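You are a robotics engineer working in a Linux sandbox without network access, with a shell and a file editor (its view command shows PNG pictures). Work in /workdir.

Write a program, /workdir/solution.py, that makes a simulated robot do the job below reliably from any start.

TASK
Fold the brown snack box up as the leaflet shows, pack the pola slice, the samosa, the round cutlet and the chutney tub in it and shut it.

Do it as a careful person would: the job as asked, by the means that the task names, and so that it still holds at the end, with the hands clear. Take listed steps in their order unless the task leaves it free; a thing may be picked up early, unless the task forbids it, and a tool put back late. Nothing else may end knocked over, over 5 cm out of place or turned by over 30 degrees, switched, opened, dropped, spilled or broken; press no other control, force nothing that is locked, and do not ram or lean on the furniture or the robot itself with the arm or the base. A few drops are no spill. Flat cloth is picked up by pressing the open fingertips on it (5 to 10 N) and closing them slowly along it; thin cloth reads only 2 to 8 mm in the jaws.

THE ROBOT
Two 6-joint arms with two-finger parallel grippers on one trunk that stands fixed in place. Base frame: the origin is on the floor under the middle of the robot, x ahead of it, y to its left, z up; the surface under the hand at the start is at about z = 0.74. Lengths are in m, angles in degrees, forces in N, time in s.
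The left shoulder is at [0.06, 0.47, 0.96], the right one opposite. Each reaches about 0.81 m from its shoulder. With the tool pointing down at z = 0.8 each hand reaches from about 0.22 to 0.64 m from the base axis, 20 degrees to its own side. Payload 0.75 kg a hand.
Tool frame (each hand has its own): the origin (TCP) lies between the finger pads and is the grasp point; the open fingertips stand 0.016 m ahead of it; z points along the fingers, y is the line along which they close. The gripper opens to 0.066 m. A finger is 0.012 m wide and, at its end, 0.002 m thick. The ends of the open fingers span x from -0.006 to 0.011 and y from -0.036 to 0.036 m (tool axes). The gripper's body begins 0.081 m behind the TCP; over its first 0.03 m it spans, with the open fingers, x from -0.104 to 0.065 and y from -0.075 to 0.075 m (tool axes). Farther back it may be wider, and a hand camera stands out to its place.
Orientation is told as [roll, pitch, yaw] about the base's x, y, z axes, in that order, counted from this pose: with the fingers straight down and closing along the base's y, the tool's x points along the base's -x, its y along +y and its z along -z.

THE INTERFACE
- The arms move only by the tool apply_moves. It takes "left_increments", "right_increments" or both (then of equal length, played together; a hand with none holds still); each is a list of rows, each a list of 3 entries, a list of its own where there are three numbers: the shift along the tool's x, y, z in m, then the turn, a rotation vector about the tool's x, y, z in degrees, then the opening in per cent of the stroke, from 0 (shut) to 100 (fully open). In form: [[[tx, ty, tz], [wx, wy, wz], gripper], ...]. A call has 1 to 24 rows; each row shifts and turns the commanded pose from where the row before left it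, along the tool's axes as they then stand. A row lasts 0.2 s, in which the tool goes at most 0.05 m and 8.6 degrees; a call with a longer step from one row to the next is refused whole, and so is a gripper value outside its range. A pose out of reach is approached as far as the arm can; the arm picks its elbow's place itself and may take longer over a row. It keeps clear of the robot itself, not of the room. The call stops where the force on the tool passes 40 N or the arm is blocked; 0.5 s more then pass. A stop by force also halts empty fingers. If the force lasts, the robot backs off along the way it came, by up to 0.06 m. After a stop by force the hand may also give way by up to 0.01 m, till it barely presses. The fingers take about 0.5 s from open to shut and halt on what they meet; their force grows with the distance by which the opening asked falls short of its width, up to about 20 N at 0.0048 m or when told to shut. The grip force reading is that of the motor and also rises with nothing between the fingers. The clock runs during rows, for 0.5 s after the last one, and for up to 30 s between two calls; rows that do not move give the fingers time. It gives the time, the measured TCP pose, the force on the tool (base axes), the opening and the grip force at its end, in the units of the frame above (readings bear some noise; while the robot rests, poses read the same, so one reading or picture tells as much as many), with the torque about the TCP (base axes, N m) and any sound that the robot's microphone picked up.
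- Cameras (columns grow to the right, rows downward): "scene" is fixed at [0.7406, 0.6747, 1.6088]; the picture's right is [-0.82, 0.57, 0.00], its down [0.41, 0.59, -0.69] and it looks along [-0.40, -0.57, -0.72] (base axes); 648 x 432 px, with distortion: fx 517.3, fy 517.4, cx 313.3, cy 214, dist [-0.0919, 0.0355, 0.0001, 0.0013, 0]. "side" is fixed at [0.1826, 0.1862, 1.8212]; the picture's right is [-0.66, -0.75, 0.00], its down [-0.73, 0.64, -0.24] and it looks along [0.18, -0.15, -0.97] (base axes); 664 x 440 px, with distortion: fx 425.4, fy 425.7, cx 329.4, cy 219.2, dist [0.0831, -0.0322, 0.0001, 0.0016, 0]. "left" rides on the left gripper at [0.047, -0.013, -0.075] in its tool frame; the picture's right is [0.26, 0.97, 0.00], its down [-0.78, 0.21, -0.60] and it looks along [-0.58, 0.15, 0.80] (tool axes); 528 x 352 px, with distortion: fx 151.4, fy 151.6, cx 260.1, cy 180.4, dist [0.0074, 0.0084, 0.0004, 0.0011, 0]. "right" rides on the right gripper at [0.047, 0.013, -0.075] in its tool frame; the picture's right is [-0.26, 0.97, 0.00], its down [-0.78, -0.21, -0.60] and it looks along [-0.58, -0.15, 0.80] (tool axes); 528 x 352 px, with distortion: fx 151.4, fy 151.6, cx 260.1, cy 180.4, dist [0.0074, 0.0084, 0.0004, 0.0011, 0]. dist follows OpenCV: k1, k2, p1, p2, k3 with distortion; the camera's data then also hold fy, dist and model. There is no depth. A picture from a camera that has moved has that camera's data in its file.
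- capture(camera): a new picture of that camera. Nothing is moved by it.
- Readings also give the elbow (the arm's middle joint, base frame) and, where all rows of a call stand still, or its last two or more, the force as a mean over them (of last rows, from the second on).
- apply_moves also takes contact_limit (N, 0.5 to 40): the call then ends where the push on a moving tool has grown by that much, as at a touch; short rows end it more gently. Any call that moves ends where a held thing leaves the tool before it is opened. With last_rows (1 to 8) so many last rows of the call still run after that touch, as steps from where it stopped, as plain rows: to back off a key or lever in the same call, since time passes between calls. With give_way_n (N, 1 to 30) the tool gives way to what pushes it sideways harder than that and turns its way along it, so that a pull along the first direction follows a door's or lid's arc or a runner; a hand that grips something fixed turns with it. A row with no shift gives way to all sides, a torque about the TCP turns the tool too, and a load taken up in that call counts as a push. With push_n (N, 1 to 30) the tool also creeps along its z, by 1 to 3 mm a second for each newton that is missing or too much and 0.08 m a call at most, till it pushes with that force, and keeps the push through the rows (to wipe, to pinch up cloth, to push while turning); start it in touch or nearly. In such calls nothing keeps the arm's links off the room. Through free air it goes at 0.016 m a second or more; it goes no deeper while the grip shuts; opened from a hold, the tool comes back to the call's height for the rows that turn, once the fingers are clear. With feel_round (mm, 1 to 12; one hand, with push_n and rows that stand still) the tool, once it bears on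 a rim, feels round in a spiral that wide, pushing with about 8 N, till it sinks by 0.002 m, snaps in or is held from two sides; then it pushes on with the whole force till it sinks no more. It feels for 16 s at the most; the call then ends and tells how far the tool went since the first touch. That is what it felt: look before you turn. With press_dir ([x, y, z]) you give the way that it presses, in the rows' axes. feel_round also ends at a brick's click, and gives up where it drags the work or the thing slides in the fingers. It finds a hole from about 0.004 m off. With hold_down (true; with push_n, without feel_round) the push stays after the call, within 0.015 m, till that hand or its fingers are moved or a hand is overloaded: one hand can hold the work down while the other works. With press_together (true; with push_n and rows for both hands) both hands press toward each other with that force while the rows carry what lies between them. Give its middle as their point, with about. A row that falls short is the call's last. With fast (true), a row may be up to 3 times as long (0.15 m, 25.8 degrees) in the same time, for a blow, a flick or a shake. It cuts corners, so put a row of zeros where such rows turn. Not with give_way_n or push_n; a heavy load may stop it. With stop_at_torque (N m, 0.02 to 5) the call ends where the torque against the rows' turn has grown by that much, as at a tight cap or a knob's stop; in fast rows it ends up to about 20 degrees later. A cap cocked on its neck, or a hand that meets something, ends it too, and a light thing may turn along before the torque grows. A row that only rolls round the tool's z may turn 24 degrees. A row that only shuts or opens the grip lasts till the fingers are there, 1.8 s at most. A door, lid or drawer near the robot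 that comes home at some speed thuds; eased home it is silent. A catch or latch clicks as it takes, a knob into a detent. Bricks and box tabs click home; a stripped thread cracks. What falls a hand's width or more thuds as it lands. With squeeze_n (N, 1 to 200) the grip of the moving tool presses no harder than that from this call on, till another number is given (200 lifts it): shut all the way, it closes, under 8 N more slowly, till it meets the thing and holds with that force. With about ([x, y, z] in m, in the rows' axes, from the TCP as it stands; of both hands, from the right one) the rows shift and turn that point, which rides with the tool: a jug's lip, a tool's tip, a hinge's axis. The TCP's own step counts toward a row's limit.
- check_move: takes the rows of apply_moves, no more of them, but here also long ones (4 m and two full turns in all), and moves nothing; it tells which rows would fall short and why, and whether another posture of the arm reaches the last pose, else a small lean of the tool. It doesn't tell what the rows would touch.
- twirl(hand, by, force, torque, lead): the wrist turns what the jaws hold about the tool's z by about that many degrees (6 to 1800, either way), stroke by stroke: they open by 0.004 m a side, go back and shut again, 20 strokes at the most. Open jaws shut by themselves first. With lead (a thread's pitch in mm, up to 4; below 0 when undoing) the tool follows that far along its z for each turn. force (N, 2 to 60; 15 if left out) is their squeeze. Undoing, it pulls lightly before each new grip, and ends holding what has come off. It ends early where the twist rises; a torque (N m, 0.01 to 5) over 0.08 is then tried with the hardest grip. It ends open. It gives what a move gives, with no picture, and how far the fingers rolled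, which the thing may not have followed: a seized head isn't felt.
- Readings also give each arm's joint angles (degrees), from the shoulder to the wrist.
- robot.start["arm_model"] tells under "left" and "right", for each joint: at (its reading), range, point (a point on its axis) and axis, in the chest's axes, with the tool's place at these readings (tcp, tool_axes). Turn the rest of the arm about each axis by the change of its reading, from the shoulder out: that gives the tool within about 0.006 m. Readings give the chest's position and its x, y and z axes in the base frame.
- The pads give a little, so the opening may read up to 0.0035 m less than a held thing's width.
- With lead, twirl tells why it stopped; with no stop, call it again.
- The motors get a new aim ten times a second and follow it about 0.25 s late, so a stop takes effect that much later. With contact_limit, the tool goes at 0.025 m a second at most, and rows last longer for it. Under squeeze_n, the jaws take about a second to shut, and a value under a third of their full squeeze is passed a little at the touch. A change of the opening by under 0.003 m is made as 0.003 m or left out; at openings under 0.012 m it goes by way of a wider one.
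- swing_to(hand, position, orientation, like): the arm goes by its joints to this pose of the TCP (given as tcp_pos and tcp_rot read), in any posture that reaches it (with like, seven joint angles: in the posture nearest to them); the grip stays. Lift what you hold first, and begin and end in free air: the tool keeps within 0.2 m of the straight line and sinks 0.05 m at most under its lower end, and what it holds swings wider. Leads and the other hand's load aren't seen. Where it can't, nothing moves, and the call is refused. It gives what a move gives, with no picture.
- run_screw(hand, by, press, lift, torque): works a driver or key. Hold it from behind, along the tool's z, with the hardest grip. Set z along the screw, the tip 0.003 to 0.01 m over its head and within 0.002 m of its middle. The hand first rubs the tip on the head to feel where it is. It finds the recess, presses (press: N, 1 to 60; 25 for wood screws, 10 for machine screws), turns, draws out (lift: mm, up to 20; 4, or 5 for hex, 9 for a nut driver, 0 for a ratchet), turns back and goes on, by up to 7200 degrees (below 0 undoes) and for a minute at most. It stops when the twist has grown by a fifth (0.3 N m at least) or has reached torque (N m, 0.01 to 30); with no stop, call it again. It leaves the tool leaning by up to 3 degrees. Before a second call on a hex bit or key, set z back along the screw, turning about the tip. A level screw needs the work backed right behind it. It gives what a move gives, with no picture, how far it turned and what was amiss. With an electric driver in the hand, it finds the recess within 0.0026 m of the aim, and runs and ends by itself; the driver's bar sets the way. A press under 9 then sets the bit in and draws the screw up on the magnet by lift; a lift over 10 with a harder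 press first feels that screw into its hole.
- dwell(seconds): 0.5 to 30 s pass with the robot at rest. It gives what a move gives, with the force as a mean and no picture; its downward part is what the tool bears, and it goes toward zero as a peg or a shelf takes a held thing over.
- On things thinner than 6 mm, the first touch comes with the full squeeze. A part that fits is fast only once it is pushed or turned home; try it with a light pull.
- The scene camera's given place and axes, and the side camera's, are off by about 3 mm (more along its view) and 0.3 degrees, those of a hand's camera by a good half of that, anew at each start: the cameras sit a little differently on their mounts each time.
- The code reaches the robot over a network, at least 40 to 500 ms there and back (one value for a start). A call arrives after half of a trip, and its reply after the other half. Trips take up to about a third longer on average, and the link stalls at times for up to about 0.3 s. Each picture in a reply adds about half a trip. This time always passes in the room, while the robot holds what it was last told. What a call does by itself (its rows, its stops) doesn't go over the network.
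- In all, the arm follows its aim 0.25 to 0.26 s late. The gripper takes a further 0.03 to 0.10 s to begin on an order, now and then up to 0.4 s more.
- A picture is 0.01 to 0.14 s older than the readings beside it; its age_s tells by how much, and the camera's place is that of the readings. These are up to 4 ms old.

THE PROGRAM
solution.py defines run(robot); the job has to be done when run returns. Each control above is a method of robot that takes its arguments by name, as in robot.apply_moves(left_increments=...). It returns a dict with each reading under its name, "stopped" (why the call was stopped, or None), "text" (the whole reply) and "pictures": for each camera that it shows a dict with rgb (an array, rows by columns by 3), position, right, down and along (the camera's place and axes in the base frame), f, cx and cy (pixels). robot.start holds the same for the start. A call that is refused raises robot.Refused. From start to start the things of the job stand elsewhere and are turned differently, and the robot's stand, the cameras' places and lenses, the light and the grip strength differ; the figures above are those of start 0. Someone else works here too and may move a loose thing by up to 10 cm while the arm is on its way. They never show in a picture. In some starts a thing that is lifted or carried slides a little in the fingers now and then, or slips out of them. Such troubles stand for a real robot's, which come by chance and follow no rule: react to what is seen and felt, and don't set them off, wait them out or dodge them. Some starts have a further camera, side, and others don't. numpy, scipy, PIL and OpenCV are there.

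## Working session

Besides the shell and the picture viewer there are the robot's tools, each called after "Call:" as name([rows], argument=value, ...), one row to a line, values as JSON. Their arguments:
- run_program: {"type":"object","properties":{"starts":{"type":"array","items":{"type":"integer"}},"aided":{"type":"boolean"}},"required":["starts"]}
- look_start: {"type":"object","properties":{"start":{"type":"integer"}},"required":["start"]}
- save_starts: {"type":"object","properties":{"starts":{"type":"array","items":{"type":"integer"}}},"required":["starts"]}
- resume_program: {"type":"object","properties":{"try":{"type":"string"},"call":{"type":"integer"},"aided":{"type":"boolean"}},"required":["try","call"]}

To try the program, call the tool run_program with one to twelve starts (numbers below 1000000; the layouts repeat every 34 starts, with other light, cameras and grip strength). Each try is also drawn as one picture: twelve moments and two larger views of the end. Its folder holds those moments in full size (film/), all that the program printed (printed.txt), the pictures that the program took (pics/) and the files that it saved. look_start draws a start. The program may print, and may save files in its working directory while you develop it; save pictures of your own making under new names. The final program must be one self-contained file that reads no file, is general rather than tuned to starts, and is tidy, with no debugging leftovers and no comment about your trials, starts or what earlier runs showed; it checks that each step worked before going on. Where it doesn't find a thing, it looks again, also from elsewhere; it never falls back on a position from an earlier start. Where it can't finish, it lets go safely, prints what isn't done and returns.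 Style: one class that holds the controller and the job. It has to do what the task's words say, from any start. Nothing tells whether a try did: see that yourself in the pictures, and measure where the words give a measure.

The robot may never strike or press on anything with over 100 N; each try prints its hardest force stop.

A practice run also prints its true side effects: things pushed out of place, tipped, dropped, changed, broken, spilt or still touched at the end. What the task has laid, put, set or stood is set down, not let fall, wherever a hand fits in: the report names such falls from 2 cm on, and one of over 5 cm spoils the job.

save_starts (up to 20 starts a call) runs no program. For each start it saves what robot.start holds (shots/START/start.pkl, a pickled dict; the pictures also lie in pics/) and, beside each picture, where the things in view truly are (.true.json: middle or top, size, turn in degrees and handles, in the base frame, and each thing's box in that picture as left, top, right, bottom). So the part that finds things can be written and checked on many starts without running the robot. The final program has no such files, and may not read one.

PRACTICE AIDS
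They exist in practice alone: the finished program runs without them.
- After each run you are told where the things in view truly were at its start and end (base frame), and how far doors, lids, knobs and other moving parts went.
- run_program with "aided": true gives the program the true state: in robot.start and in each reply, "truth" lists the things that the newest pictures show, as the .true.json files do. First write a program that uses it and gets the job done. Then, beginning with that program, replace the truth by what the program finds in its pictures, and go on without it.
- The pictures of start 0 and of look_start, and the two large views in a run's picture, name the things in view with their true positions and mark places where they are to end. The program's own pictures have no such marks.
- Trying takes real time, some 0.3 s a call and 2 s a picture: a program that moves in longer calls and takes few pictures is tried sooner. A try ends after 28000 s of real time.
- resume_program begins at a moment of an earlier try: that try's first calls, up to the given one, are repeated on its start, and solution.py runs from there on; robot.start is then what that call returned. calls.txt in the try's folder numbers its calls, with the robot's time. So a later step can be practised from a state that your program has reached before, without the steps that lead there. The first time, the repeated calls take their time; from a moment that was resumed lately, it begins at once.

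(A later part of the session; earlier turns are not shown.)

```bash
cd /workdir && cat src/d_control.py
```

```text
# ---------------------------------------------------------------- the job

OTHER = dict(left='right', right='left')
PARKED = dict(left=np.array([0.3, 0.6, 1.0]), right=np.array([0.3, -0.45, 1.0]))
SET = 0.575             # the share of a fold that a crease keeps
LOCKED = dict({name: 89.6 for name in CREASES if 'side' in name or 'front' in name}, top=78.5, inner=100.5)
HALF_ROLLED = [dict(front=wall, top=min(0.6 * fold, 52), inner=max(0.4 * fold, fold - 52))
               for wall in range(20, 70, 4) for fold in range(28, 133, 8)]
ROLLED = [dict(front=wall, top=76, inner=102) for wall in (85, 89)]
LID_FOLDS = [dict(back=back, lid=lid) for back in range(7, 90, 8) for lid in np.arange(-2, 183 - back, 2.5) if lid < 110]
SPOTS = [(0.039, 0.041), (0.028, 0.03), (-0.041, 0.041), (0.041, -0.04), (-0.04, -0.04), (-0.05, 0.03), (0.03, -0.05),
         (-0.05, -0.05), (0, 0.045), (0.045, 0), (0, -0.045), (-0.045, 0), (0, 0)]

# For each stage: the least x of the box's middle, how far that must be from the table's edge, the range of its y, how
# far before it the table must be free, and points of the box with the hand that works there and its longest reach.
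STAGES = {
    'blank': (0.35, 0.05, (0.0, 0.24), 0, [('left', 0.0965, 0, 0.55)]),
    'sides': (0.4, 0.105, (0.0, 0.28), 0, [('left', 0.0965, -0.145, 0.575)]),
    'lifting': (0.365, 0.06, (0.0, 0.2), 0.2, [('right', 0, -0.1, 0.56), ('left', 0, 0.04, 0.58)]),
    'front': (0.365, 0.06, (0.0, 0.2), 0.16, [('right', 0, -0.1, 0.555), ('left', 0, 0.04, 0.58)]),
    'lid': (0.387, 0.1, (0.05, 0.2), 0, [('left', 0.11, 0.25, 0.54), ('right', 0, -0.01, 0.66)]),
    'packing': (0.375, 0.06, (0.02, 0.2), 0.125, [('right', 0.04, 0.04, 0.665), ('left', 0, 0.02, 0.6)]),
}


class Failure(Exception):
    """A step that could not be done."""


class BoxPacker:
    PARTS = dict(left=slice(BOX_SIZE, BOX_SIZE + 18), right=slice(BOX_SIZE + 18, BOX_SIZE + 36),
                 scene=slice(BOX_SIZE + 36, BOX_SIZE + 42), side=slice(BOX_SIZE + 42, BOX_SIZE + 48))

    def __init__(self, robot):
        self.robot = robot
        self.arms = {hand: make_arm(robot.start, hand) for hand in HANDS}
        self.fixed = {name: np.zeros(6) for name in ('scene', 'side') if name in robot.start['pictures']}
        self.doubt = np.diag(np.r_[np.zeros(BOX_SIZE), ARM_DOUBT, ARM_DOUBT, ([0.004] * 3 + [0.005] * 3) * 2] ** 2)
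        self.box = self.table_edge = self.room = self.trouble = None
        self.unsure = {}            # crease -> the folds that it may have by now
        self.packed = {}            # food -> its outline in the box's frame
        self.clicks, self.fallen = 0, False
        self.note(robot.start)
        for arm in self.arms.values():
            arm.aim = arm.q

    # ------------------------------------------------------------ moving

    def note(self, reply):
        self.reading = reply
        self.clicks += sum(line.count('click') for line in reply['text'].splitlines() if line.startswith('heard'))
        for hand, arm in self.arms.items():
            arm.q, _ = inverse(arm, np.array(reply[hand + '_tcp_pos']), from_rpy(reply[hand + '_tcp_rot']),
                               np.radians(reply[hand + '_joint angles'])[JOINTS])

    def pose(self, hand):
        """Where the tool is."""
        return true_pose(self.arms[hand], self.arms[hand].q)

    def aimed(self, hand):
        """Where the tool was last sent."""
        return true_pose(self.arms[hand], self.arms[hand].aim)

    def sync(self, hand):
        """Make the robot's commanded pose known again; the hand must be in free air."""
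        arm = self.arms[hand]
        p, R, _, _ = forward(arm, arm.q - give(arm, arm.q, np.zeros(6)))
        angles = Rotation.from_matrix(R @ DOWN).as_euler('xyz', degrees=True)
        self.note(self.robot.swing_to(hand=hand, position=p.tolist(), orientation=angles.tolist(),
                                      like=self.reading[hand + '_joint angles']))
        arm.command, arm.aim, arm.heading, arm.trim, arm.load = (p, R), arm.q, np.zeros(6), np.zeros(6), np.zeros(6)
        arm.adrift = False

    def rows_to(self, hand, q, opening, load):
        """Rows that bring the joints to q, with their friction and their give made up for."""
        arm = self.arms[hand]
        arm.heading = np.clip(arm.heading + (q - arm.aim) / np.radians(0.06), -1, 1)
        arm.aim, arm.opening, arm.load = q, opening, load
        p, R, _, _ = forward(arm, q - give(arm, q, load) + LAG * arm.heading + arm.trim)
        here, facing = arm.command
        twist = rotvec(facing.T @ R)
        count = int(max(np.linalg.norm(p - here) / 0.048, np.degrees(np.linalg.norm(twist)) / 8.4)) + 1
        arm.command = p, R
        return [[((facing @ spin(twist * i / count)).T @ (p - here) / count).tolist(),
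                 np.degrees(twist / count).tolist(), float(np.clip(100 * opening / STROKE, 0, 100))]
                for i in range(count)]

    def play(self, hand, rows, **options):
        for first in range(0, len(rows), 24):
            self.note(self.robot.apply_moves(**{hand + '_increments': rows[first:first + 24]}, **options))
            if self.reading['stopped'] or 'out of reach' in self.reading['text']:
                self.drop_commands()
                raise Failure(f'the {hand} arm was stopped')

    def drop_commands(self):
        """After a stop the robot goes on from where the tools are."""
        for hand, arm in self.arms.items():
            arm.command, arm.adrift, arm.opening = forward(arm, arm.q)[:2], True, self.reading[hand + '_opening']
            arm.aim, arm.heading, arm.trim, arm.load = arm.q, np.zeros(6), np.zeros(6), np.zeros(6)

    def path_rows(self, hand, stops, speed=0.15, rate=35):
        """Rows along straight lines through stops: dicts of p, R, opening and load, each kept if left out."""
        arm, rows = self.arms[hand], []
        before = dict(vars(arm))
        for stop in stops:
            (here, facing), load = self.aimed(hand), arm.load
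            p, R = stop.get('p', here), stop.get('R', facing)
            twist = rotvec(R @ facing.T)
            count = int(max(np.linalg.norm(p - here) / speed, np.degrees(np.linalg.norm(twist)) / rate) / 0.2) + 1
            count = max(count, stop.get('rows', 1))
            for t in np.arange(1, count + 1) / count:
                q, miss = joints_for(arm, here + t * (p - here), spin(t * twist) @ facing, arm.aim)
                if miss > 0.004:
                    vars(arm).update(before)
                    raise Failure(f'the {hand} arm cannot reach {np.round(p, 3)}')
                rows += self.rows_to(hand, q, stop.get('opening', arm.opening),
                                     load + t * (stop.get('load', load) - load))
        return rows

    def follow(self, hand, stops, speed=0.15, rate=35, **options):
        self.play(hand, self.path_rows(hand, stops, speed, rate), **options)

    def keep_on(self, hand, stop, via=(), speed=0.05, **options):
        """Go to a stop in touch with the card, also if that slips in the jaws, which ends the effort of both hands."""
        other = OTHER[hand]
        before = {each: dict(zip('pR', self.aimed(each)), load=arm.load, opening=arm.opening, rows=1 if via else 2)
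                  for each, arm in self.arms.items()}
        for tries_left in range(7, -1, -1):
            try:
                if self.arms[hand].adrift:
                    if before[other]['load'].any():
                        self.sync(other)
                        self.follow(other, [before[other]])
                    self.sync(hand)
                    via = via and [dict(load=before[hand]['load'], rows=2)]
                return self.follow(hand, [*via, {**before[hand], **stop}], speed, **options)
            except Failure:
                if not (tries_left and 'left the tool' in str(self.reading['stopped'])):
                    raise

    def headroom(self, p, least):
        """The height at which a tool over p is clear of the card and of all else that lies on the table."""
        if self.box is None:
            return TABLE + least
        card = card_points(self.box)
        off = np.maximum(np.linalg.norm(card[:, :2] - p[:2], axis=1) - 0.08, 0)
        return max(TABLE + least, (card[:, 2] - off).max() + 0.033)

    def above(self, hand, p, R, least):
        """The point over p that has headroom, drawn toward the shoulder as far as the reach demands."""
        arm = self.arms[hand]
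        high = np.r_[p[:2], max(p[2], self.headroom(p, least))]
        for _ in range(12):
            if high[0] < 0.3 or posture(arm, high, R, 12) is not None:
                break
            high = high + 0.005 * unit((arm.points[1] - high) * [1, 1, 0])
        return high

    def travel(self, hand, p, R, opening=None, least=0.085, level=False):
        """Go to a pose by the joints, over the top of everything; level keeps a load flat."""
        arm = self.arms[hand]
        goal = posture(arm, self.above(hand, p, R, least), R, 8)
        if goal is None:
            raise Failure(f'the {hand} arm cannot reach {np.round(p, 3)}')
        if not self.arms[OTHER[hand]].load.any() and abs(p[1]) < 0.4:
            self.park(OTHER[hand])
        here, facing = self.aimed(hand)
        rows = self.path_rows(hand, [dict(p=self.above(hand, here, facing, least), load=np.zeros(6))])
        if arm.adrift:
            self.play(hand, rows)
            self.sync(hand)
            rows = []
        start, arm.trim = arm.aim, np.zeros(6)
        count = int(np.degrees(abs(goal - start) / [4.5, 5, 6, 7, 7, 8]).max()) + 1
        for t in np.arange(1, count + 1) / count:
            q = start + t * (goal - start)
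            point, axes = true_pose(arm, q)
            point[2] = max(point[2], self.headroom(point, least))
            upright = spin(np.cross(axes @ unit(facing[2] + t * (R[2] - facing[2])), Z)) @ axes
            for wish in [upright] * level + [axes]:
                raised, miss = joints_for(arm, point, wish, q)
                if miss < 0.01:
                    q = raised
                    break
            rows += self.rows_to(hand, q, arm.opening if opening is None else opening, np.zeros(6))
        self.play(hand, rows)
        if np.linalg.norm(self.aimed(hand)[0] - p) > 0.001:
            self.follow(hand, [dict(p=p, R=R)])

    def park(self, hand):
        """Take a hand out of the other one's way and out of the cameras' sight of the box."""
        if np.linalg.norm(self.pose(hand)[0] - PARKED[hand]) > 0.03:
            self.travel(hand, PARKED[hand], DOWN, STROKE, 0.12)

    def settle(self, hand, within=0.0012, tries=4):
        """In free air, work off what the joints still miss of their aim."""
        arm = self.arms[hand]
        for _ in range(tries):
            miss = arm.aim - arm.q
            if np.linalg.norm(self.pose(hand)[0] - self.aimed(hand)[0]) < within and abs(miss).max() < 0.008:
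                break
            off = abs(miss) > np.radians(0.06)
            onward = off & (miss * arm.heading > 0)
            arm.trim = arm.trim + miss * np.where(onward, 1, 0.3 * off)
            arm.heading = np.where(off & ~onward, np.sign(miss), arm.heading)
            self.play(hand, self.rows_to(hand, arm.aim, arm.opening, arm.load))

    def give_in(self, hand):
        """In touch, accept the tool's place as it is, so that only the load asked for acts on it."""
        arm = self.arms[hand]
        off = np.r_[self.pose(hand)[0] - self.aimed(hand)[0], 0, 0, 0]
        arm.trim = arm.trim + np.linalg.solve(forward(arm, arm.q)[2], off)

    def style(self, hand, poses, leans=(0, 10, -10, 20, -20, 30, -30)):
        """The way round and the lean in which the arm goes most easily through poses(flip, lean), or None."""
        arm, costs = self.arms[hand], {}
        for lean in leans:
            if costs and abs(lean) > min(costs.values()):
                break
            for flip in (1, -1):
                path = poses(flip, lean)
                joints = track(arm, path)
                if joints is not None:
                    q = np.degrees(joints)
                    low = min((pose['p'] + HAND @ pose['R'].T)[:, 2].min() for pose in path) - TABLE
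                    costs[flip, lean] = (abs(lean) + 2 * max(0, 35 - q[:, 2].min()) + 2 * max(0, 22 - abs(q[:, 4]).min())
                                         + 500 * max(0, 0.04 - low) + 0.03 * abs(q[0, 5] - np.degrees(arm.aim[5]))
                                         + 0.02 * abs(q[:, 5]).max())
        return min(costs, key=costs.get, default=None)

    def let_go(self, hand, opening, rise=0.03):
        """Ease the grip, stop pressing, open the jaws and draw back along the fingers."""
        eased = min(opening, max(self.reading[hand + '_opening'] + 0.005, 0.012))
        p, R = self.aimed(hand)
        self.follow(hand, [dict(opening=eased, rows=3), dict(load=np.zeros(6)), dict(p=p - 0.004 * R[:, 2]),
                           dict(opening=opening, rows=2), dict(p=p - rise * R[:, 2])], speed=0.08, squeeze_n=200)

    def withdraw(self):
        """Let go of whatever the hands hold or press, and park them."""
        for hand in HANDS:
            for _ in range(3):
                try:
                    if np.linalg.norm(self.pose(hand)[0] - PARKED[hand]) > 0.03:
                        self.let_go(hand, min(STROKE, self.reading[hand + '_opening'] + 0.012), 0.025)
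                        self.arms[hand].laden = False
                        self.park(hand)
                    break
                except (Failure, self.robot.Refused):
                    self.drop_commands()

    # ------------------------------------------------------------ looking

    def view(self, camera, picture=None):
        """A picture from where its camera is believed to be, and how that place follows from the errors."""
        picture = picture or self.robot.capture(camera=camera)['pictures'][camera]
        follows = np.zeros((6, len(self.doubt)))
        if camera in self.fixed:
            view = make_view(picture)
            follows[:, self.PARTS[camera]] = np.eye(6)
            return dict(moved_view(view, view['position'], self.fixed[camera]), follows=follows)
        arm = self.arms[camera]
        view = make_view(picture, arm.mount, self.reading[camera + '_opening'], arm.laden)
        q, _ = inverse(arm, *view['tool'], arm.q)
        p, R = true_pose(arm, q)
        lever = R @ (arm.mount[0] + arm.error[12:15])
        stand, mount = np.eye(6), np.kron(np.eye(2), R)
        stand[:3, 3:], mount[:3, 3:] = -cross_matrix(p - arm.points[1]), cross_matrix(lever) @ R
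        follows[:, self.PARTS[camera]] = np.hstack([forward(arm, q + arm.error[:6])[2], stand, mount])
        return dict(view, position=p + lever, axes=arm.mount[1] @ (R @ spin(arm.error[15:])).T, tool=(p, R),
                    follows=follows)

    def fit(self, views, box, shift, twist, reaches, unsure=()):
        """One fit of the box, from a guess that may be off by shift (m) and twist (degrees)."""
        worked = {name for folds in self.unsure.values() for name in folds[0]}
        creases = [(4 if name in worked else 1.2) * (abs(box[name]) > 0.5 and name not in unsure) for name in CREASES]
        loose = np.r_[shift, shift, 0, 0, 0, np.radians([twist] + creases), np.zeros(len(self.doubt) - BOX_SIZE)]
        doubt = self.doubt + np.diag(loose ** 2)
        follows = np.vstack([np.eye(BOX_SIZE, len(doubt))] + [view['follows'] for view in views])
        jitter = np.concatenate([[1e-6] * BOX_SIZE] + [[0.0002] * 3 + [0.0003] * 3 if view['tool'] is None
                                                       else [0.0007] * 3 + [0.003] * 3 for view in views])
        prior = follows @ doubt @ follows.T + np.diag(jitter ** 2)
        state, posterior, support = fit_box(box, views, prior, reaches, unsure)
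        gain = np.linalg.solve(prior, follows @ doubt).T
        change = gain @ state
        found, visible = np.sum(list(support.values()), 0)
        seen = [moved_view(view, pivot(view), motion) for view, motion in zip(views, state[BOX_SIZE:].reshape(-1, 6))]
        return SimpleNamespace(box=moved_box(box, change), change=change, support=support, views=seen, found=found,
                               doubt=doubt - gain @ (prior - posterior) @ gain.T, share=found / max(visible, 60))

    def accept(self, fit):
        self.box, self.doubt = fit.box, (fit.doubt + fit.doubt.T) / 2
        self.doubt[6:BOX_SIZE] = self.doubt[:, 6:BOX_SIZE] = 0
        for hand, arm in self.arms.items():
            arm.error = arm.error + fit.change[self.PARTS[hand]]
        for name in self.fixed:
            self.fixed[name] = self.fixed[name] + fit.change[self.PARTS[name]]

    def look(self, *cameras, lost=False):
        """Find the box anew and measure the creases that have been worked on; returns how far it had moved."""
        views, before = [self.view(camera) for camera in cameras], self.box
        fit = self.fit(views, before, 0.006, 2, (16, 12, 8, 5, 3, 3), self.unsure)
        if lost or fit.share < 0.6:
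            views += [self.view(camera) for camera in self.fixed if camera not in cameras]
            guesses = [before] + [search_box(some, before, before['p'] - 0.15, before['p'] + 0.15,
                                             yaw_of(before['R']) + np.arange(-40, 41, 4))
                                  for some in (views, views[-len(self.fixed):])]
            fit = max((self.fit(views, guess, 0.012, 4, (20, 16, 12, 8, 5, 3, 3), self.unsure) for guess in guesses),
                      key=lambda fit: fit.share)
        self.check(fit)
        share = fit.share
        if self.unsure:
            box = dict(fit.box)
            for name in sorted(self.unsure, key=CREASES.index):
                box.update(max(self.unsure[name], key=lambda folds: fold_score(fit.views, dict(box, **folds), name)))
            fit = self.fit(views, box, 0.004, 1.5, (5, 3, 3))
        if max(share, fit.share) < 0.45:
            raise Failure('the box is not to be made out')
        self.accept(fit)
        self.unsure = {}
        return np.linalg.norm(self.box['p'] - before['p']) + 0.1 * np.linalg.norm(rotvec(self.box['R'] @ before['R'].T))

    def may_be(self, name, low, high, step=3):
        """Have the next look measure a crease between these angles."""
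        self.unsure[name] = [{name: angle} for angle in np.arange(low, high + 1, step)]

    def approach(self, hand, pose, opening=STROKE):
        """Hover at a pose and look from there; what was planned holds only if the box is still about where it was."""
        self.travel(hand, pose['p'], pose['R'], opening)
        if self.look(hand) > 0.025:
            raise Failure('the box has moved')

    def view_from(self, hand, point, height, yaw=0, roll=0):
        """Go over a point to look at it, with the tool leaning and drawn toward the shoulder as far as it must."""
        outward = unit((point - self.arms[hand].points[1]) * [1, 1, 0])
        heading = turn(outward, roll) @ turn(Z, np.degrees(np.arctan2(outward[1], outward[0])) + yaw) @ DOWN
        for lean, short in [(lean, 0) for lean in (0, 10, 20, 30)] + [(35, 0.02 * n) for n in range(12)]:
            R = turn(np.cross(outward, Z), lean) @ heading
            p = point - short * outward - height * R[:, 2]
            p[2] = max(p[2], self.headroom(p, 0.085))
            if posture(self.arms[hand], p, R, 25) is not None:
                break
        self.travel(hand, p, R, STROKE)

    def at(self, *point):
        """A point of the box's frame (m, z from the table) in the base frame."""
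        return self.box['p'] + self.box['R'] @ (np.array(point) - CARD / 2 * Z)

    # ------------------------------------------------------------ the work place

    def survey(self):
        """Find the blank, learn from it how the arms truly stand, and map the table."""
        for hand in HANDS:
            self.sync(hand)
            self.park(hand)
        views = [self.view(camera) for camera in self.fixed]
        self.find_blank(views)
        for hand, middle in (('right', -0.13), ('left', 0.02)):
            for height, yaw, roll in ((0.16, 0, 0), (0.12, -65, 15), (0.12, 60, -15), (0.1, -25, -5)):
                self.view_from(hand, self.at(0, middle, 0), height, yaw, roll)
                picture, doubt = self.robot.capture(camera=hand)['pictures'][hand], self.doubt
                self.accept(self.fit([self.view(hand, picture)], self.box, 0, 0, (25, 25, 25, 16, 16, 12, 8, 5, 3)))
                self.doubt = doubt
                fit = self.fit([self.view(hand, picture)], self.box, 0, 0, (8, 5, 3, 3))
                self.check(fit)
                if fit.share < 0.4:
                    raise Failure('the blank is not to be made out')
                self.accept(fit)
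                views += fit.views
        self.table_edge, self.room = map_table(views, self.box)

    def find_blank(self, views):
        for _ in range(2):
            guess = search_box(views, flat_box(0, 0, 0), (0.2, -0.3), (0.75, 0.5), range(-180, 180, 4))
            fit = self.fit(views, guess, 0.01, 3, (8, 8, 5, 3, 3))
            self.check(fit)
            if fit.share > 0.5:
                return self.accept(fit)
            self.view_from('left', np.array([0.4, 0.15, TABLE]), 0.28)
            views = [self.view(camera) for camera in ('left', *self.fixed)]
        raise Failure('the blank is not to be seen')

    def place_box(self, stage, exactly=False):
        """Slide the box, unless it already lies well, to where the hands reach the points of a stage of the work."""
        nearest, support, span, free, reaches = STAGES[stage]
        outline = np.r_[(card_points(self.box)[::4] - self.box['p']) @ self.box['R'], [(-0.02, -free, 0), (0.02, -free, 0)]]
        flat = max(self.box['near side'], self.box['far side']) < 60
        slack = (0.045 if flat else 0.015) / (4 if exactly or 'reach' in str(self.trouble) else 1)

        def cost(places, yaw):
            points, R = places[:, None] + outline @ turn(Z, yaw).T, turn(Z, yaw)[:2, :2]
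            crowded = 0.02 - self.room(points) - np.minimum(points[..., 2] - TABLE, 0.02) * (points[..., 1] < places[:, 1:2])
            terms = [10 * crowded.max(1), 3 * (nearest - places[:, 0]), 5 * (self.table_edge + support - places[:, 0]),
                     span[0] - places[:, 1], places[:, 1] - span[1]]
            terms += [np.linalg.norm(places[:, :2] + R @ [x, y] - self.arms[hand].points[1, :2], axis=1) - most
                      for hand, x, y, most in reaches]
            return np.maximum(terms, 0).sum(0)

        for _ in range(4):
            here, yaw = self.box['p'], yaw_of(self.box['R'])
            places = np.array([(x, y, here[2]) for x in np.arange(0.3, 0.56, 0.005) for y in np.arange(-0.06, 0.36, 0.005)])
            costs = cost(places, yaw * flat)
            snug = np.max([cost(places + step, yaw * flat) for step in (0.01 * X, -0.01 * X, 0.012 * Y, -0.012 * Y)], 0)
            best = np.argmin(costs + 0.3 * snug + 0.01 * np.linalg.norm(places - here, axis=1))
            if (flat or abs(yaw) < 7) and cost(here[None], yaw)[0] < costs[best] + slack:
                return
            self.trace('left', f'place {stage} {I(places[best][:2] * 1000)} {costs[best]:.3f} now {cost(here[None], yaw)[0]:.3f}')
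            self.lift_off('left')
            (self.drag_blank if flat else self.shift_box)(places[best])

    def drag_blank(self, place):
        """Wipe the flat blank toward a place with the fingertips, which it follows by a little over half."""
        def pose(share, flip, lean, up=0.0, force=0.0):
            point = self.at(0, y, CARD + up) + (share / 0.6 - 1 / 3) * shift
            return pressing(tip_at(point, jaws_across(crease_frame(self.box, 'back'), 0, flip, lean)), point, -force * Z)

        shift = (place - self.box['p']) * min(1, 0.11 / np.linalg.norm(place - self.box['p']))
        for y in (0.03, 0.12, 0.22):
            style = self.style('left', lambda *style: [pose(0, *style, 0.07), pose(0, *style), pose(1, *style)], (0, 15, -15))
            if style:
                break
        else:
            raise Failure('the blank is out of reach')
        self.approach('left', pose(0, *style, 0.07))
        self.follow('left', [pose(0, *style, 0.008)], speed=0.08)
        self.follow('left', [pose(0, *style), dict(pose(0, *style, force=11), rows=3), pose(1, *style, force=11)], speed=0.05)
        self.lift_off('left')
        self.box['p'] = self.box['p'] + shift
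        self.look('left', lost=True)

    def shift_box(self, place):
        """Take a standing wall by its faces and slide the box to another place, square to the table."""
        def grip(share, flip, lean, height=0.022):
            box = dict(self.box, p=self.box['p'] + share * (place - self.box['p']),
                       R=turn(Z, (1 - share) * yaw_of(self.box['R'])))
            crease = crease_frame(box, name, along)
            out = -0.003 if name == 'front' else 0.008 / np.tan(np.radians(box[name]))
            return tip_at(in_plane(crease, out, height), jaws_across(crease, 0, flip, lean))

        for hand, name, along in (('left', 'near side', 0), ('left', 'far side', 0), ('left', 'far side', -0.06),
                                  ('left', 'near side', 0.06), ('right', 'front', 0), ('right', 'near side', -0.05)):
            style = self.box[name] >= 60 and self.style(hand, lambda *style: [
                grip(0, *style, 0.07), grip(0, *style), grip(0.5, *style), grip(1, *style), grip(1, *style, 0.07)],
                (0, 10, -10, 20, -20))
            if style:
                break
        else:
            raise Failure('no wall of the box is within reach')
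        self.approach(hand, grip(0, *style, 0.07), 0.05)
        self.follow(hand, [grip(0, *style, 0.055), grip(0, *style), dict(opening=0, rows=4)], speed=0.08, squeeze_n=12)
        self.trace(hand, f'grip {name} {along} {style}')
        if self.reading[hand + '_opening'] > 0.001:
            self.follow(hand, [grip(share, *style) for share in (0.25, 0.5, 0.75, 1)] + [dict(rows=2)], speed=0.08, rate=15)
            self.box.update(p=place, R=np.eye(3))
        self.let_go(hand, 0.04, 0.05)
        self.look(hand)
```

```bash
cd /workdir && cat src/e_fold.py
```

```text
    # ------------------------------------------------------------ folding flaps that lie on the table

    def bearing(self, hand):
        """How hard the tool reads to press down."""
        return self.reading[hand + '_wrist_force'][2]

    def flap_way(self, name):
        """The place along a crease, the style and the most tilt with which the left hand can rock its flap, or None."""
        back = -np.sign(PANELS[name]['axis'][1]) * (-1 if 'side' in name else 0)
        for most in (42, 37, 32):
            for along in dict.fromkeys((0.0, 0.035 * back, 0.07 * back)):
                crease = crease_frame(self.box, name, along)
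                style = crease.hinge[0] > self.table_edge - 0.003 and self.style('left', lambda flip, lean: [
                    tip_at(in_plane(crease, out, up), jaws_across(crease, tilt, flip, lean))
                    for out, up, tilt in ((crease.length - 0.029, 0.06, -3), (crease.length - 0.029, 0, -3),
                                          (0.012, 0.015, most), (-0.003, 0, most))],
                    (0, 10, -10) if along != 0.07 * back else (0, 10, -10, 20, -20, 30, -30))
                if style:
                    return along, style, most
        return None

    def fold_flap(self, name, goal, least, stage):
        """Rock a flap up and curl it over to the goal, until it stays at the least angle."""
        for count in range(12):
            standing = stage == 'blank' and self.box[name] >= 60
            stage = 'sides' if standing else stage
            if count == 0 or standing or self.box['p'][0] < self.table_edge + 0.035:
                self.place_box(stage)
            if self.flap_way(name) is None:
                self.place_box(stage, True)
            way = self.flap_way(name)
            if way is None:
                raise Failure(f'the {name} is out of reach')
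            crease = crease_frame(self.box, name, way[0])
            out = max(crease.length * np.cos(np.radians(crease.angle)) - 0.029, -0.012)
            self.approach('left', tip_at(in_plane(crease, out, 0.066), jaws_across(crease, 0, *way[1])))
            angle = self.box[name]
            if angle < least:
                self.may_be(name, max(angle - 6, 0), 72 if angle < 29 else 105)
                if angle < 29:
                    self.rock(name, *way, goal, (0, 0.4, -0.3)[count % 3])
                elif self.curl(name, way[0], goal):
                    goal = min(goal + 4, 170)
                self.look('left', *self.fixed)
            if self.box[name] >= least:
                return
        raise Failure(f'the {name} does not stay up')

    def unhook(self, crease, flip, pose):
        """Open the jaws about the fingertip that stands on the card, as pose(tilt, opening, force) has it, and lift off."""
        hand = 'left'
        for _ in range(3):
            with contextlib.suppress(Failure):
                if self.arms[hand].adrift:
                    self.sync(hand)
                across, width = flip * self.aimed(hand)[1][:, 1], min(self.reading[hand + '_opening'] + 0.002, STROKE)
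                tilt = np.degrees(np.arctan2(across @ crease.up, across @ crease.out))
                self.follow(hand, [dict(pose(tilt + t * (min(tilt, 20) - tilt), width + t * (STROKE - width), 12),
                                        opening=width + (t - 0.125) * (STROKE - width)) for t in np.linspace(0, 1, 9)[1:]]
                            + [dict(opening=STROKE)], squeeze_n=200)
                break
        p, _ = self.aimed(hand)
        self.follow(hand, [dict(load=np.zeros(6)), dict(p=p + 0.01 * Z), dict(p=p + 0.055 * Z)], speed=0.08)
        self.trace(hand, 'off')

    def rock(self, name, along, style, most, goal, nudge):
        """With one finger pressing at the crease, shut the other on the flap's edge and rock both inward.

        A low flap follows by friction, for which the outer finger must reach down to the table and the arm
        pushes inward as well; a higher one slides into the jaws."""
        hand, (flip, lean), crease = 'left', style, crease_frame(self.box, name, along)
        edge = (in_plane(crease, crease.length, -CARD / 2, crease.angle) - crease.hinge) @ crease.out
        press, push, inset, least = (27, 8, 0.004, edge - 0.012) if crease.angle < 12 else (22, 0, 0.002, 0)
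        least = max(least, crease.length * np.cos(np.radians(goal)))
        level = nudge - np.degrees(0.0028 / (edge + inset)) if crease.angle < 4 else -3

        def pose(tilt, opening, force, push=0.0, outward=0.008):
            point = in_plane(crease, -inset, CARD / 2)
            return pressing(tip_at(point, jaws_across(crease, tilt, flip, lean), -flip * opening / 2),
                            point + outward * crease.out, -force * Z - push * crease.out)

        start, wide = pose(level, edge + inset, 0), min(STROKE, edge + inset + 0.01)
        self.follow(hand, [dict(start, p=start['p'] + 0.006 * Z, opening=wide)], speed=0.08)
        self.settle(hand)
        with contextlib.suppress(Failure):
            self.follow(hand, [start, dict(pose(level, edge + inset, 7, 0, 0.02), rows=2),
                               dict(opening=edge + inset, rows=3)], speed=0.03)
            self.trace(hand, f'touch {along} {style} {most} {level:.1f}')
            self.give_in(hand)
            force = 7
            for _ in range(2):
                force = min(press, force + min(11, 30 - self.bearing(hand)))
                self.follow(hand, [dict(load=pose(level, edge, force)['load'], rows=2)])
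                self.trace(hand, f'press {force:.0f}')
            self.follow(hand, [dict(opening=least, rows=4 if push else 6),
                               dict(load=pose(level, edge, force, push)['load'], rows=2)], squeeze_n=8 if push else 15)
            self.trace(hand, f'pinch {np.degrees(np.arcsin(flip * self.pose(hand)[1][2, 1])):.1f}')
            width = self.reading[hand + '_opening'] + 0.002
            most = np.clip(goal - max(25, np.degrees(np.arccos(min(1, (width - inset) / crease.length)))), level + 1, most)
            self.follow(hand, [dict(rows=1)] + [pose(tilt, width, force - max(tilt - 15, 0) / 5, push)
                                                for tilt in np.linspace(level, most, 10)[1:]] + [dict(rows=3)], squeeze_n=15)
            self.trace(hand, 'rock')
        self.unhook(crease, flip, pose)

    def curl(self, name, along, goal):
        """With one finger standing well inside a raised flap, lift and push it over with the other.

        Returns whether the jaws could get as far as the goal from the flap's present angle."""
        hand, crease = 'left', crease_frame(self.box, name, along)

        def pose(flip, lean, tilt, opening, force=0.0, grip=0.0, push=0.0):
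            stand = pressing(tip_at(point, jaws_across(crease, tilt, flip, lean), -flip * opening / 2), point, -force * Z)
            outer = point + opening * turn(crease.axis, tilt) @ crease.out
            shove = pressing(stand, outer, -push * (Z + 0.3 * crease.out))['load'] - pressing(stand, point, -push * Z)['load']
            return dict(stand, load=stand['load'] + shove, opening=opening - grip)

        for most in (33, 28, 23, 18):
            inset, way = curl_plan(crease.length, crease.angle, most, goal)
            point = in_plane(crease, -inset, CARD / 2)
            style = self.style(hand, lambda *style: [pose(*style, way[0, 1], STROKE), pose(*style, *way[len(way) // 2, 1:]),
                                                     pose(*style, *way[-1, 1:])])
            if style:
                break
        else:
            raise Failure(f'the {name} is out of reach')
        start = pose(*style, way[0, 1], STROKE)
        self.travel(hand, start['p'] + 0.006 * Z, start['R'], STROKE, 0.08)
        self.settle(hand)
        reached = False
        with contextlib.suppress(Failure):
            self.follow(hand, [start, dict(pose(*style, way[0, 1], STROKE, 16), rows=3)], speed=0.03)
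            force = 23 + np.clip(19 - self.bearing(hand), -10, 8)
            self.trace(hand, f'anchor {inset * 1000:.0f} {style} {most} {force:.0f}')
            self.follow(hand, [dict(pose(*style, way[0, 1], STROKE, force), rows=2)])
            for part in np.array_split(way, min(5, len(way))):
                stops = [pose(*style, tilt, width, force, np.interp(fold, [50, 90], [0.004, 0.0025]),
                              np.interp(fold, [115, 150], [0, 12])) for fold, tilt, width in part]
                self.keep_on(hand, stops[-1], stops[:-1], 0.15, rate=25,
                             squeeze_n=11 if part[-1, 0] < 75 else 16 if part[-1, 0] < 130 else 200)
                force = min(32, force + 0.7 * ((20 if part[-1, 0] < 105 else 22) - self.bearing(hand)))
                self.trace(hand, f'curl {I(part[-1] * [1, 1, 1000])} {force:.0f}')
            self.follow(hand, [dict(rows=14)])
            self.trace(hand, 'dwell')
            reached = way[-1, 0] > goal - 1
            self.follow(hand, [dict(load=pose(*style, *way[-1, 1:], 7)['load'], rows=2)])
        self.unhook(crease, style[0], functools.partial(pose, *style))
        return reached

    # ------------------------------------------------------------ ears and front wall

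    def turn_ear(self, name, goal):
        """Take an ear by its faces and turn it about its upright crease to this angle and back."""
        hand, side = 'left', PANELS[name]['parent']

        def grip(fold, flip, lean, depth=0.0, force=0.0):
            crease = crease_frame(dict(self.box, **{side: 87}) if self.box[name] < 45 else self.box, name)
            down = -crease.axis * np.sign(crease.axis[2])
            across = turn(crease.axis, fold) @ crease.up
            along = turn(across, lean) @ down
            R = np.array([np.cross(flip * across, along), flip * across, along]).T
            return pressing(tip_at(in_plane(crease, 0.045, 0, fold) + depth * down, R), crease.hinge, force * down)

        style = self.style(hand, lambda *style: [grip(fold, *style) for fold in np.linspace(self.box[name], goal, 5)],
                           (0, 6, -6, 12, -12))
        if style is None:
            raise Failure(f'the {name} is out of reach')
        self.may_be(name, self.box[name] - 45, self.box[name] + 9)
        self.approach(hand, grip(self.box[name], *style, -0.045), 0.04)
        angle = self.box[name]
        self.may_be(name, angle - 6, 111)
        self.follow(hand, [grip(angle, *style, -0.035), grip(angle, *style), dict(opening=0, rows=4)], speed=0.08,
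                    squeeze_n=200)
        self.trace(hand, f'grip {style}')
        if self.reading[hand + '_opening'] > 0.001:
            self.may_be(name, 45, 111)
            self.follow(hand, [grip(fold, *style, 0, 4) for fold in np.linspace(angle, goal, 2 + int((goal - angle) / 8))]
                        + [dict(rows=15)], rate=45)
            self.trace(hand, f'ear {goal:.0f}')
            self.follow(hand, [grip(fold, *style, 0, 4) for fold in np.linspace(goal, goal * 0.6, 7)[1:]], rate=45)
        self.let_go(hand, 0.03, 0.05)
        self.follow(hand, [dict(opening=STROKE, rows=3)])
        self.look(hand)

    def hold_down(self, hand, y, force):
        """Press on the base with both fingers, leaning away from the other hand, and stay there."""
        def pose(flip, lean, up=0.0):
            return tip_at(self.at(0, y, CARD + up), jaws_across(crease_frame(self.box, 'near side'), 0, flip, lean))

        style = next(style for style in ((1, 32), (1, -32), (-1, 32), (-1, -32))
                     if pose(*style)['R'][2, 0] > 0 and (pose(*style)['R'][1, 2] < 0) == (hand == 'left'))
        self.approach(hand, pose(*style, 0.07), 0.04)
        self.follow(hand, [pose(*style, 0.01)], speed=0.1)
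        self.follow(hand, [pose(*style), dict(pressing(pose(*style), self.at(0, y, CARD), -force * Z), rows=3)], speed=0.04)
        self.trace(hand, 'hold')

    def lift_off(self, hand):
        """Take a hand that presses on something back along its fingers."""
        p, R = self.aimed(hand)
        if self.arms[hand].load.any():
            self.follow(hand, [dict(load=np.zeros(6), rows=2), dict(p=p - 0.03 * R[:, 2]), dict(p=p - 0.09 * R[:, 2])],
                        speed=0.1)

    def lift_front(self):
        """Lift the front wall with one fingertip: first by the edge of its flange, then from deeper under that."""
        def stroke(style, wall, depth, force=0.0, off=0.0, up=0.0):
            crease, inner = crease_frame(self.box, 'front'), self.box['inner'] + 4.5 * force
            R, t = panel_frames(dict(self.box, front=wall, top=2.5 * force, inner=inner))['inner']
            down = -turn(crease.axis, max(70, wall + 2.5 * force + inner)) @ crease.out
            point = t + R @ [0, -0.2025, -CARD / 2] + depth * down + off * crease.out + up * Z
            return dict(pressing(tip_at(point, jaws_across(crease, -20, *style), style[0] * STROKE / 2), point,
                                 force * turn(crease.axis, 30) @ R[:, 2]), opening=STROKE)

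        def way(*style):
            wall = self.box['front']
            return ([stroke(style, wall, reach, 0, 0.012, up) for up in (0.07, 0.02, 0)]
                    + [stroke(style, wall, reach), dict(stroke(style, wall, reach, 1.5), rows=3)]
                    + [stroke(style, angle, reach, 3.5) for angle in np.linspace(wall, 42, 5)[1:]]
                    + [stroke(style, 28, reach, 1.5), stroke(style, 24, reach, 0, 0.01),
                       stroke(style, 20, reach, 0, 0.02, 0.02), stroke(style, 20, deep, 0, 0.018)]
                    + [stroke(style, angle, deep, min(3.5, (angle - 20) / 6)) for angle in np.linspace(20, 88, 8)])

        hand, deep = 'right', 0.022
        reach = np.clip(0.0465 * np.sin(np.radians(self.box['front'] + self.box['inner'])) - 0.002, 0.006, 0.014)
        style = self.style(hand, way)
        if style is None:
            raise Failure('the front wall is out of reach')
        self.approach(hand, way(*style)[0])
        stops = way(*style)
        self.may_be('front', 0, 60, 2)
        self.follow(hand, stops[1:3], speed=0.08)
        self.settle(hand)
        self.trace(hand, f'under {style} {reach * 1000:.0f}')
        self.follow(hand, stops[3:9], speed=0.06)
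        self.trace(hand, 'half')
        self.follow(hand, stops[9:13], speed=0.06)
        self.trace(hand, 'deep')
        self.follow(hand, stops[13:] + [dict(rows=10)], speed=0.06)
        self.trace(hand, 'lifted')
        self.follow(hand, [stroke(style, 70, deep, 1.5), stroke(style, 50, 0.016), stroke(style, 50, 0.016, 0, 0.012),
                           stroke(style, 50, 0.016, 0, 0.012, 0.04)], speed=0.1)
        self.trace(hand, 'off')
        self.look(hand)

    def crease_top(self, depth=0.005, last=(15, 103)):
        """Clamp the flange together with the narrow top of the front wall, and bend the crease below that."""
        def grip(wall, slope, flip, lean, out=0.0, opening=CARD, effort=0.0):
            crease = crease_frame(self.box, 'front')
            hinge, way = in_plane(crease, 0.048, 0, wall), turn(crease.axis, slope) @ crease.out
            pose = tip_at(hinge + out * way, jaws_across(crease, slope - 90, flip, lean), flip * min(opening - CARD, 0.04) / 2)
            bend = effort * 0.27
            force = (np.clip(0.007 * (wall - start), -0.25, 0.25) - bend) / 0.048 * turn(crease.axis, wall) @ crease.up
            return dict(pose, load=pressing(pose, hinge, force)['load'] + np.r_[0, 0, 0, bend * crease.axis], opening=opening)

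        hand, start = 'right', self.box['front']
        slope = start + self.box['inner']
        style = self.style(hand, lambda *style: [grip(start, slope, *style, 0.065), grip(start, slope, *style),
                                                 grip(*last, *style)])
        if style is None:
            raise Failure('the front wall is out of reach')
        self.approach(hand, grip(start, slope, *style, 0.065, STROKE))
        self.unsure['front'] = [dict(front=wall, top=top) for wall in range(15, 61, 3) for top in range(0, 67, 6)]
        self.follow(hand, [grip(start, slope, *style, -depth, STROKE)], speed=0.08)
        self.settle(hand)
        self.trace(hand, f'around {style}')
        self.follow(hand, [grip(start, slope, *style, -depth, opening) for opening in np.linspace(0.043, CARD, 7)]
                    + [dict(opening=0, rows=3)], squeeze_n=200)
        self.trace(hand, 'clamp')
        for part in np.array_split(np.linspace(0, 1, 13)[1:], 6):
            self.follow(hand, [dict(grip(start + t * t * (last[0] - start), slope + t * (last[1] - slope), *style,
                                         -depth * (1 - t), CARD, min(1, 5 * t)), opening=0) for t in part], speed=0.05)
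            self.trace(hand, f'lower {part[-1]:.2f}')
        self.follow(hand, [dict(rows=12)])
        self.trace(hand, 'dwell')
        self.follow(hand, [dict(grip(40, 100, *style), opening=0)], speed=0.05)
        self.let_go(hand, STROKE, 0.065)
        self.trace(hand, 'off')
        self.look(hand)

    def roll_front(self):
        """Push the front wall up by its flange and fold that in over the ears.

        A first stroke close to the wall bends the crease below the narrow top, a second one that of the flange."""
        def on_flange(wall, top, inner, lever):
            R, t = panel_frames(dict(self.box, front=wall, top=top, inner=inner))['inner']
            return t + R @ [0, -0.156 - lever, -CARD / 2], R[:, 2]

        def raised(share, flip, lean, off=0.0, up=0.0):
            """The inner fingertip on the flange, this far on the way to the upright wall."""
            crease, wall = crease_frame(self.box, 'front'), self.box['front']
            point, normal = on_flange(wall + share * (89 - wall), 45 + 13 * share, free() - 45 + 6 * share, 0.019)
            point, tool = point - off * normal + up * Z, jaws_across(crease, np.interp(share, [0.3, 0.7], [-26, -34]), flip, lean)
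            return dict(pressing(tip_at(point, tool, -flip * 0.027), point, 5 * share * turn(crease.axis, -20) @ normal),
                        opening=0.054)

        def rolled(total, lever, force, flip, lean):
            """The inner fingertip on the flange, folded this far from the upright wall, and the outer one propping that."""
            crease, top = crease_frame(self.box, 'front'), np.interp(total, [80, 125], [60, 92])
            inner, normal = on_flange(89, top, total - top, lever)
            span = in_plane(crease, min(0.038, (inner - crease.hinge)[2]), -CARD / 2, 89) - inner
            tilt = max(-34, np.degrees(np.arctan2(span[2], span @ crease.out)))
            opening = np.linalg.norm(span) + np.interp(total, [122, 130], [0.003, 0])
            pose = tip_at(inner, jaws_across(crease, tilt, flip, lean), -flip * opening / 2)
            prop = max(2.5, (0.24 - np.cross(inner - crease.hinge, force * normal) @ crease.axis) / 0.038)
            load = (pressing(pose, inner, force * normal)['load']
                    + pressing(pose, in_plane(crease, 0, 0.038), -prop * crease.out)['load'])
            return dict(pose, load=load, opening=opening - 0.0025)

        def free():
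            return self.box['top'] + self.box['inner']

        def way(*style):
            first = np.linspace(min(free() + 28, 125), np.clip(free() + 62, 122, 146), 4)
            second = np.linspace(np.clip(free() + 30, 90, 125), 146, 7)
            return ([raised(0, *style, 0.01, up) for up in (0.03, 0)]
                    + [raised(share, *style) for share in np.linspace(0, 0.8, 6)]
                    + [rolled(min(free() + 16, 120), 0.021, 3, *style)] + [rolled(total, 0.023, 8, *style) for total in first]
                    + [rolled(second[0], lever, 3, *style) for lever in (0.025, 0.036)]
                    + [rolled(total, 0.037, np.interp(total, [135, 155], [6, 0]), *style) for total in second[1:]])

        hand = 'right'
        style = self.style(hand, lambda *style: way(*style) + [self.astride_front(8, *style), self.astride_front(0, *style),
                                                               self.astride_front(0, *style, 0.06)])
        if style is None:
            raise Failure('the front wall is out of reach')
        self.approach(hand, way(*style)[0])
        stops = way(*style)
        self.unsure['front'] = HALF_ROLLED
        self.follow(hand, stops[1:2], speed=0.08)
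        self.settle(hand)
        for stop in stops[2:]:
            self.keep_on(hand, stop, squeeze_n=200)
            self.trace(hand, f'roll {stop["opening"] * 1000:.0f}')
            if (self.pose(hand)[0] - stop['p']) @ crease_frame(self.box, 'front').out > 0.011:
                break
        else:
            self.seat_tabs(style)
        self.follow(hand, [dict(opening=max(0.03, self.reading[hand + '_opening'] + 0.008), rows=3),
                           self.astride_front(0, *style), dict(self.astride_front(0, *style, 0.02), opening=STROKE),
                           self.astride_front(0, *style, 0.06)], speed=0.08)
        self.trace(hand, 'off')
        if self.clicks:
            self.box, self.unsure = dict(self.box, **LOCKED), {}
        self.look(hand)

    def astride_front(self, tilt, flip, lean, up=0.0):
        """The jaws on both sides of the rolled front wall, tilted inward."""
        crease = crease_frame(self.box, 'front')
        R = jaws_across(crease, tilt, flip, lean)
        return dict(tip_at(in_plane(crease, -0.0045, 0.033 + up) + 0.015 * R[:, 2], R), load=np.zeros(6))

    def seat_tabs(self, style):
        """Pinch the rolled wall shut and rock the jaws: outward eases its tabs over the base, inward drags them down.

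        Once the tabs have caught, the wall no longer springs apart under a light grip."""
        def work(*stops, squeeze=200):
            for stop in stops:
                self.keep_on(hand, dict(stop, load=load), squeeze_n=squeeze)
                self.trace(hand, 'pinch')
            return self.reading[hand + '_opening']

        hand, load = 'right', np.zeros(6)
        inward, outward = (dict(self.astride_front(tilt, *style), rows=6) for tilt in (8, -3))
        for _ in range(8):
            width = work(dict(inward, opening=0.024, rows=3), dict(opening=0, rows=3), outward)
            too_high = self.pose(hand)[0][2] - self.aimed(hand)[0][2]
            load = load - np.r_[np.clip(700 * too_high, 0, 4) * Z, 0, 0, 0]
            if width < 0.006:
                return
            if width < 0.011:
                self.unsure['front'] = HALF_ROLLED + ROLLED
                work(inward)
                if self.clicks or work(dict(opening=0.022, rows=3), dict(opening=0, rows=6), squeeze=3) < 0.0115:
                    return

    def press_front(self):
        """Press on the top of the rolled front wall till its tabs click."""
        def above(height, flip, lean):
            return tip_at(in_plane(crease_frame(self.box, 'front'), -0.004, height),
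                          jaws_across(crease_frame(self.box, 'near side'), 0, flip, lean))

        hand = 'right'
        style = self.style(hand, lambda *style: [above(0.085, *style), above(0.045, *style)], (0, 6, -6))
        if style is None:
            raise Failure('the front wall is out of reach')
        self.approach(hand, above(0.085, *style))
        self.follow(hand, [above(0.057, *style)], speed=0.06)
        self.settle(hand)
        self.follow(hand, [above(0.0505, *style)], speed=0.03)
        height, force = self.pose(hand)[0][2], 6.0
        for _ in range(9):
            if self.clicks > 1 or self.bearing(hand) > 29 or self.pose(hand)[0][2] < height - 0.007:
                break
            self.follow(hand, [dict(load=np.r_[-force * Z, 0, 0, 0], rows=3)])
            self.trace(hand, f'bear {force:.0f}')
            force += min(7, 31 - self.bearing(hand))
        self.follow(hand, [dict(load=np.zeros(6), rows=2), above(0.085, *style)], speed=0.08)
```

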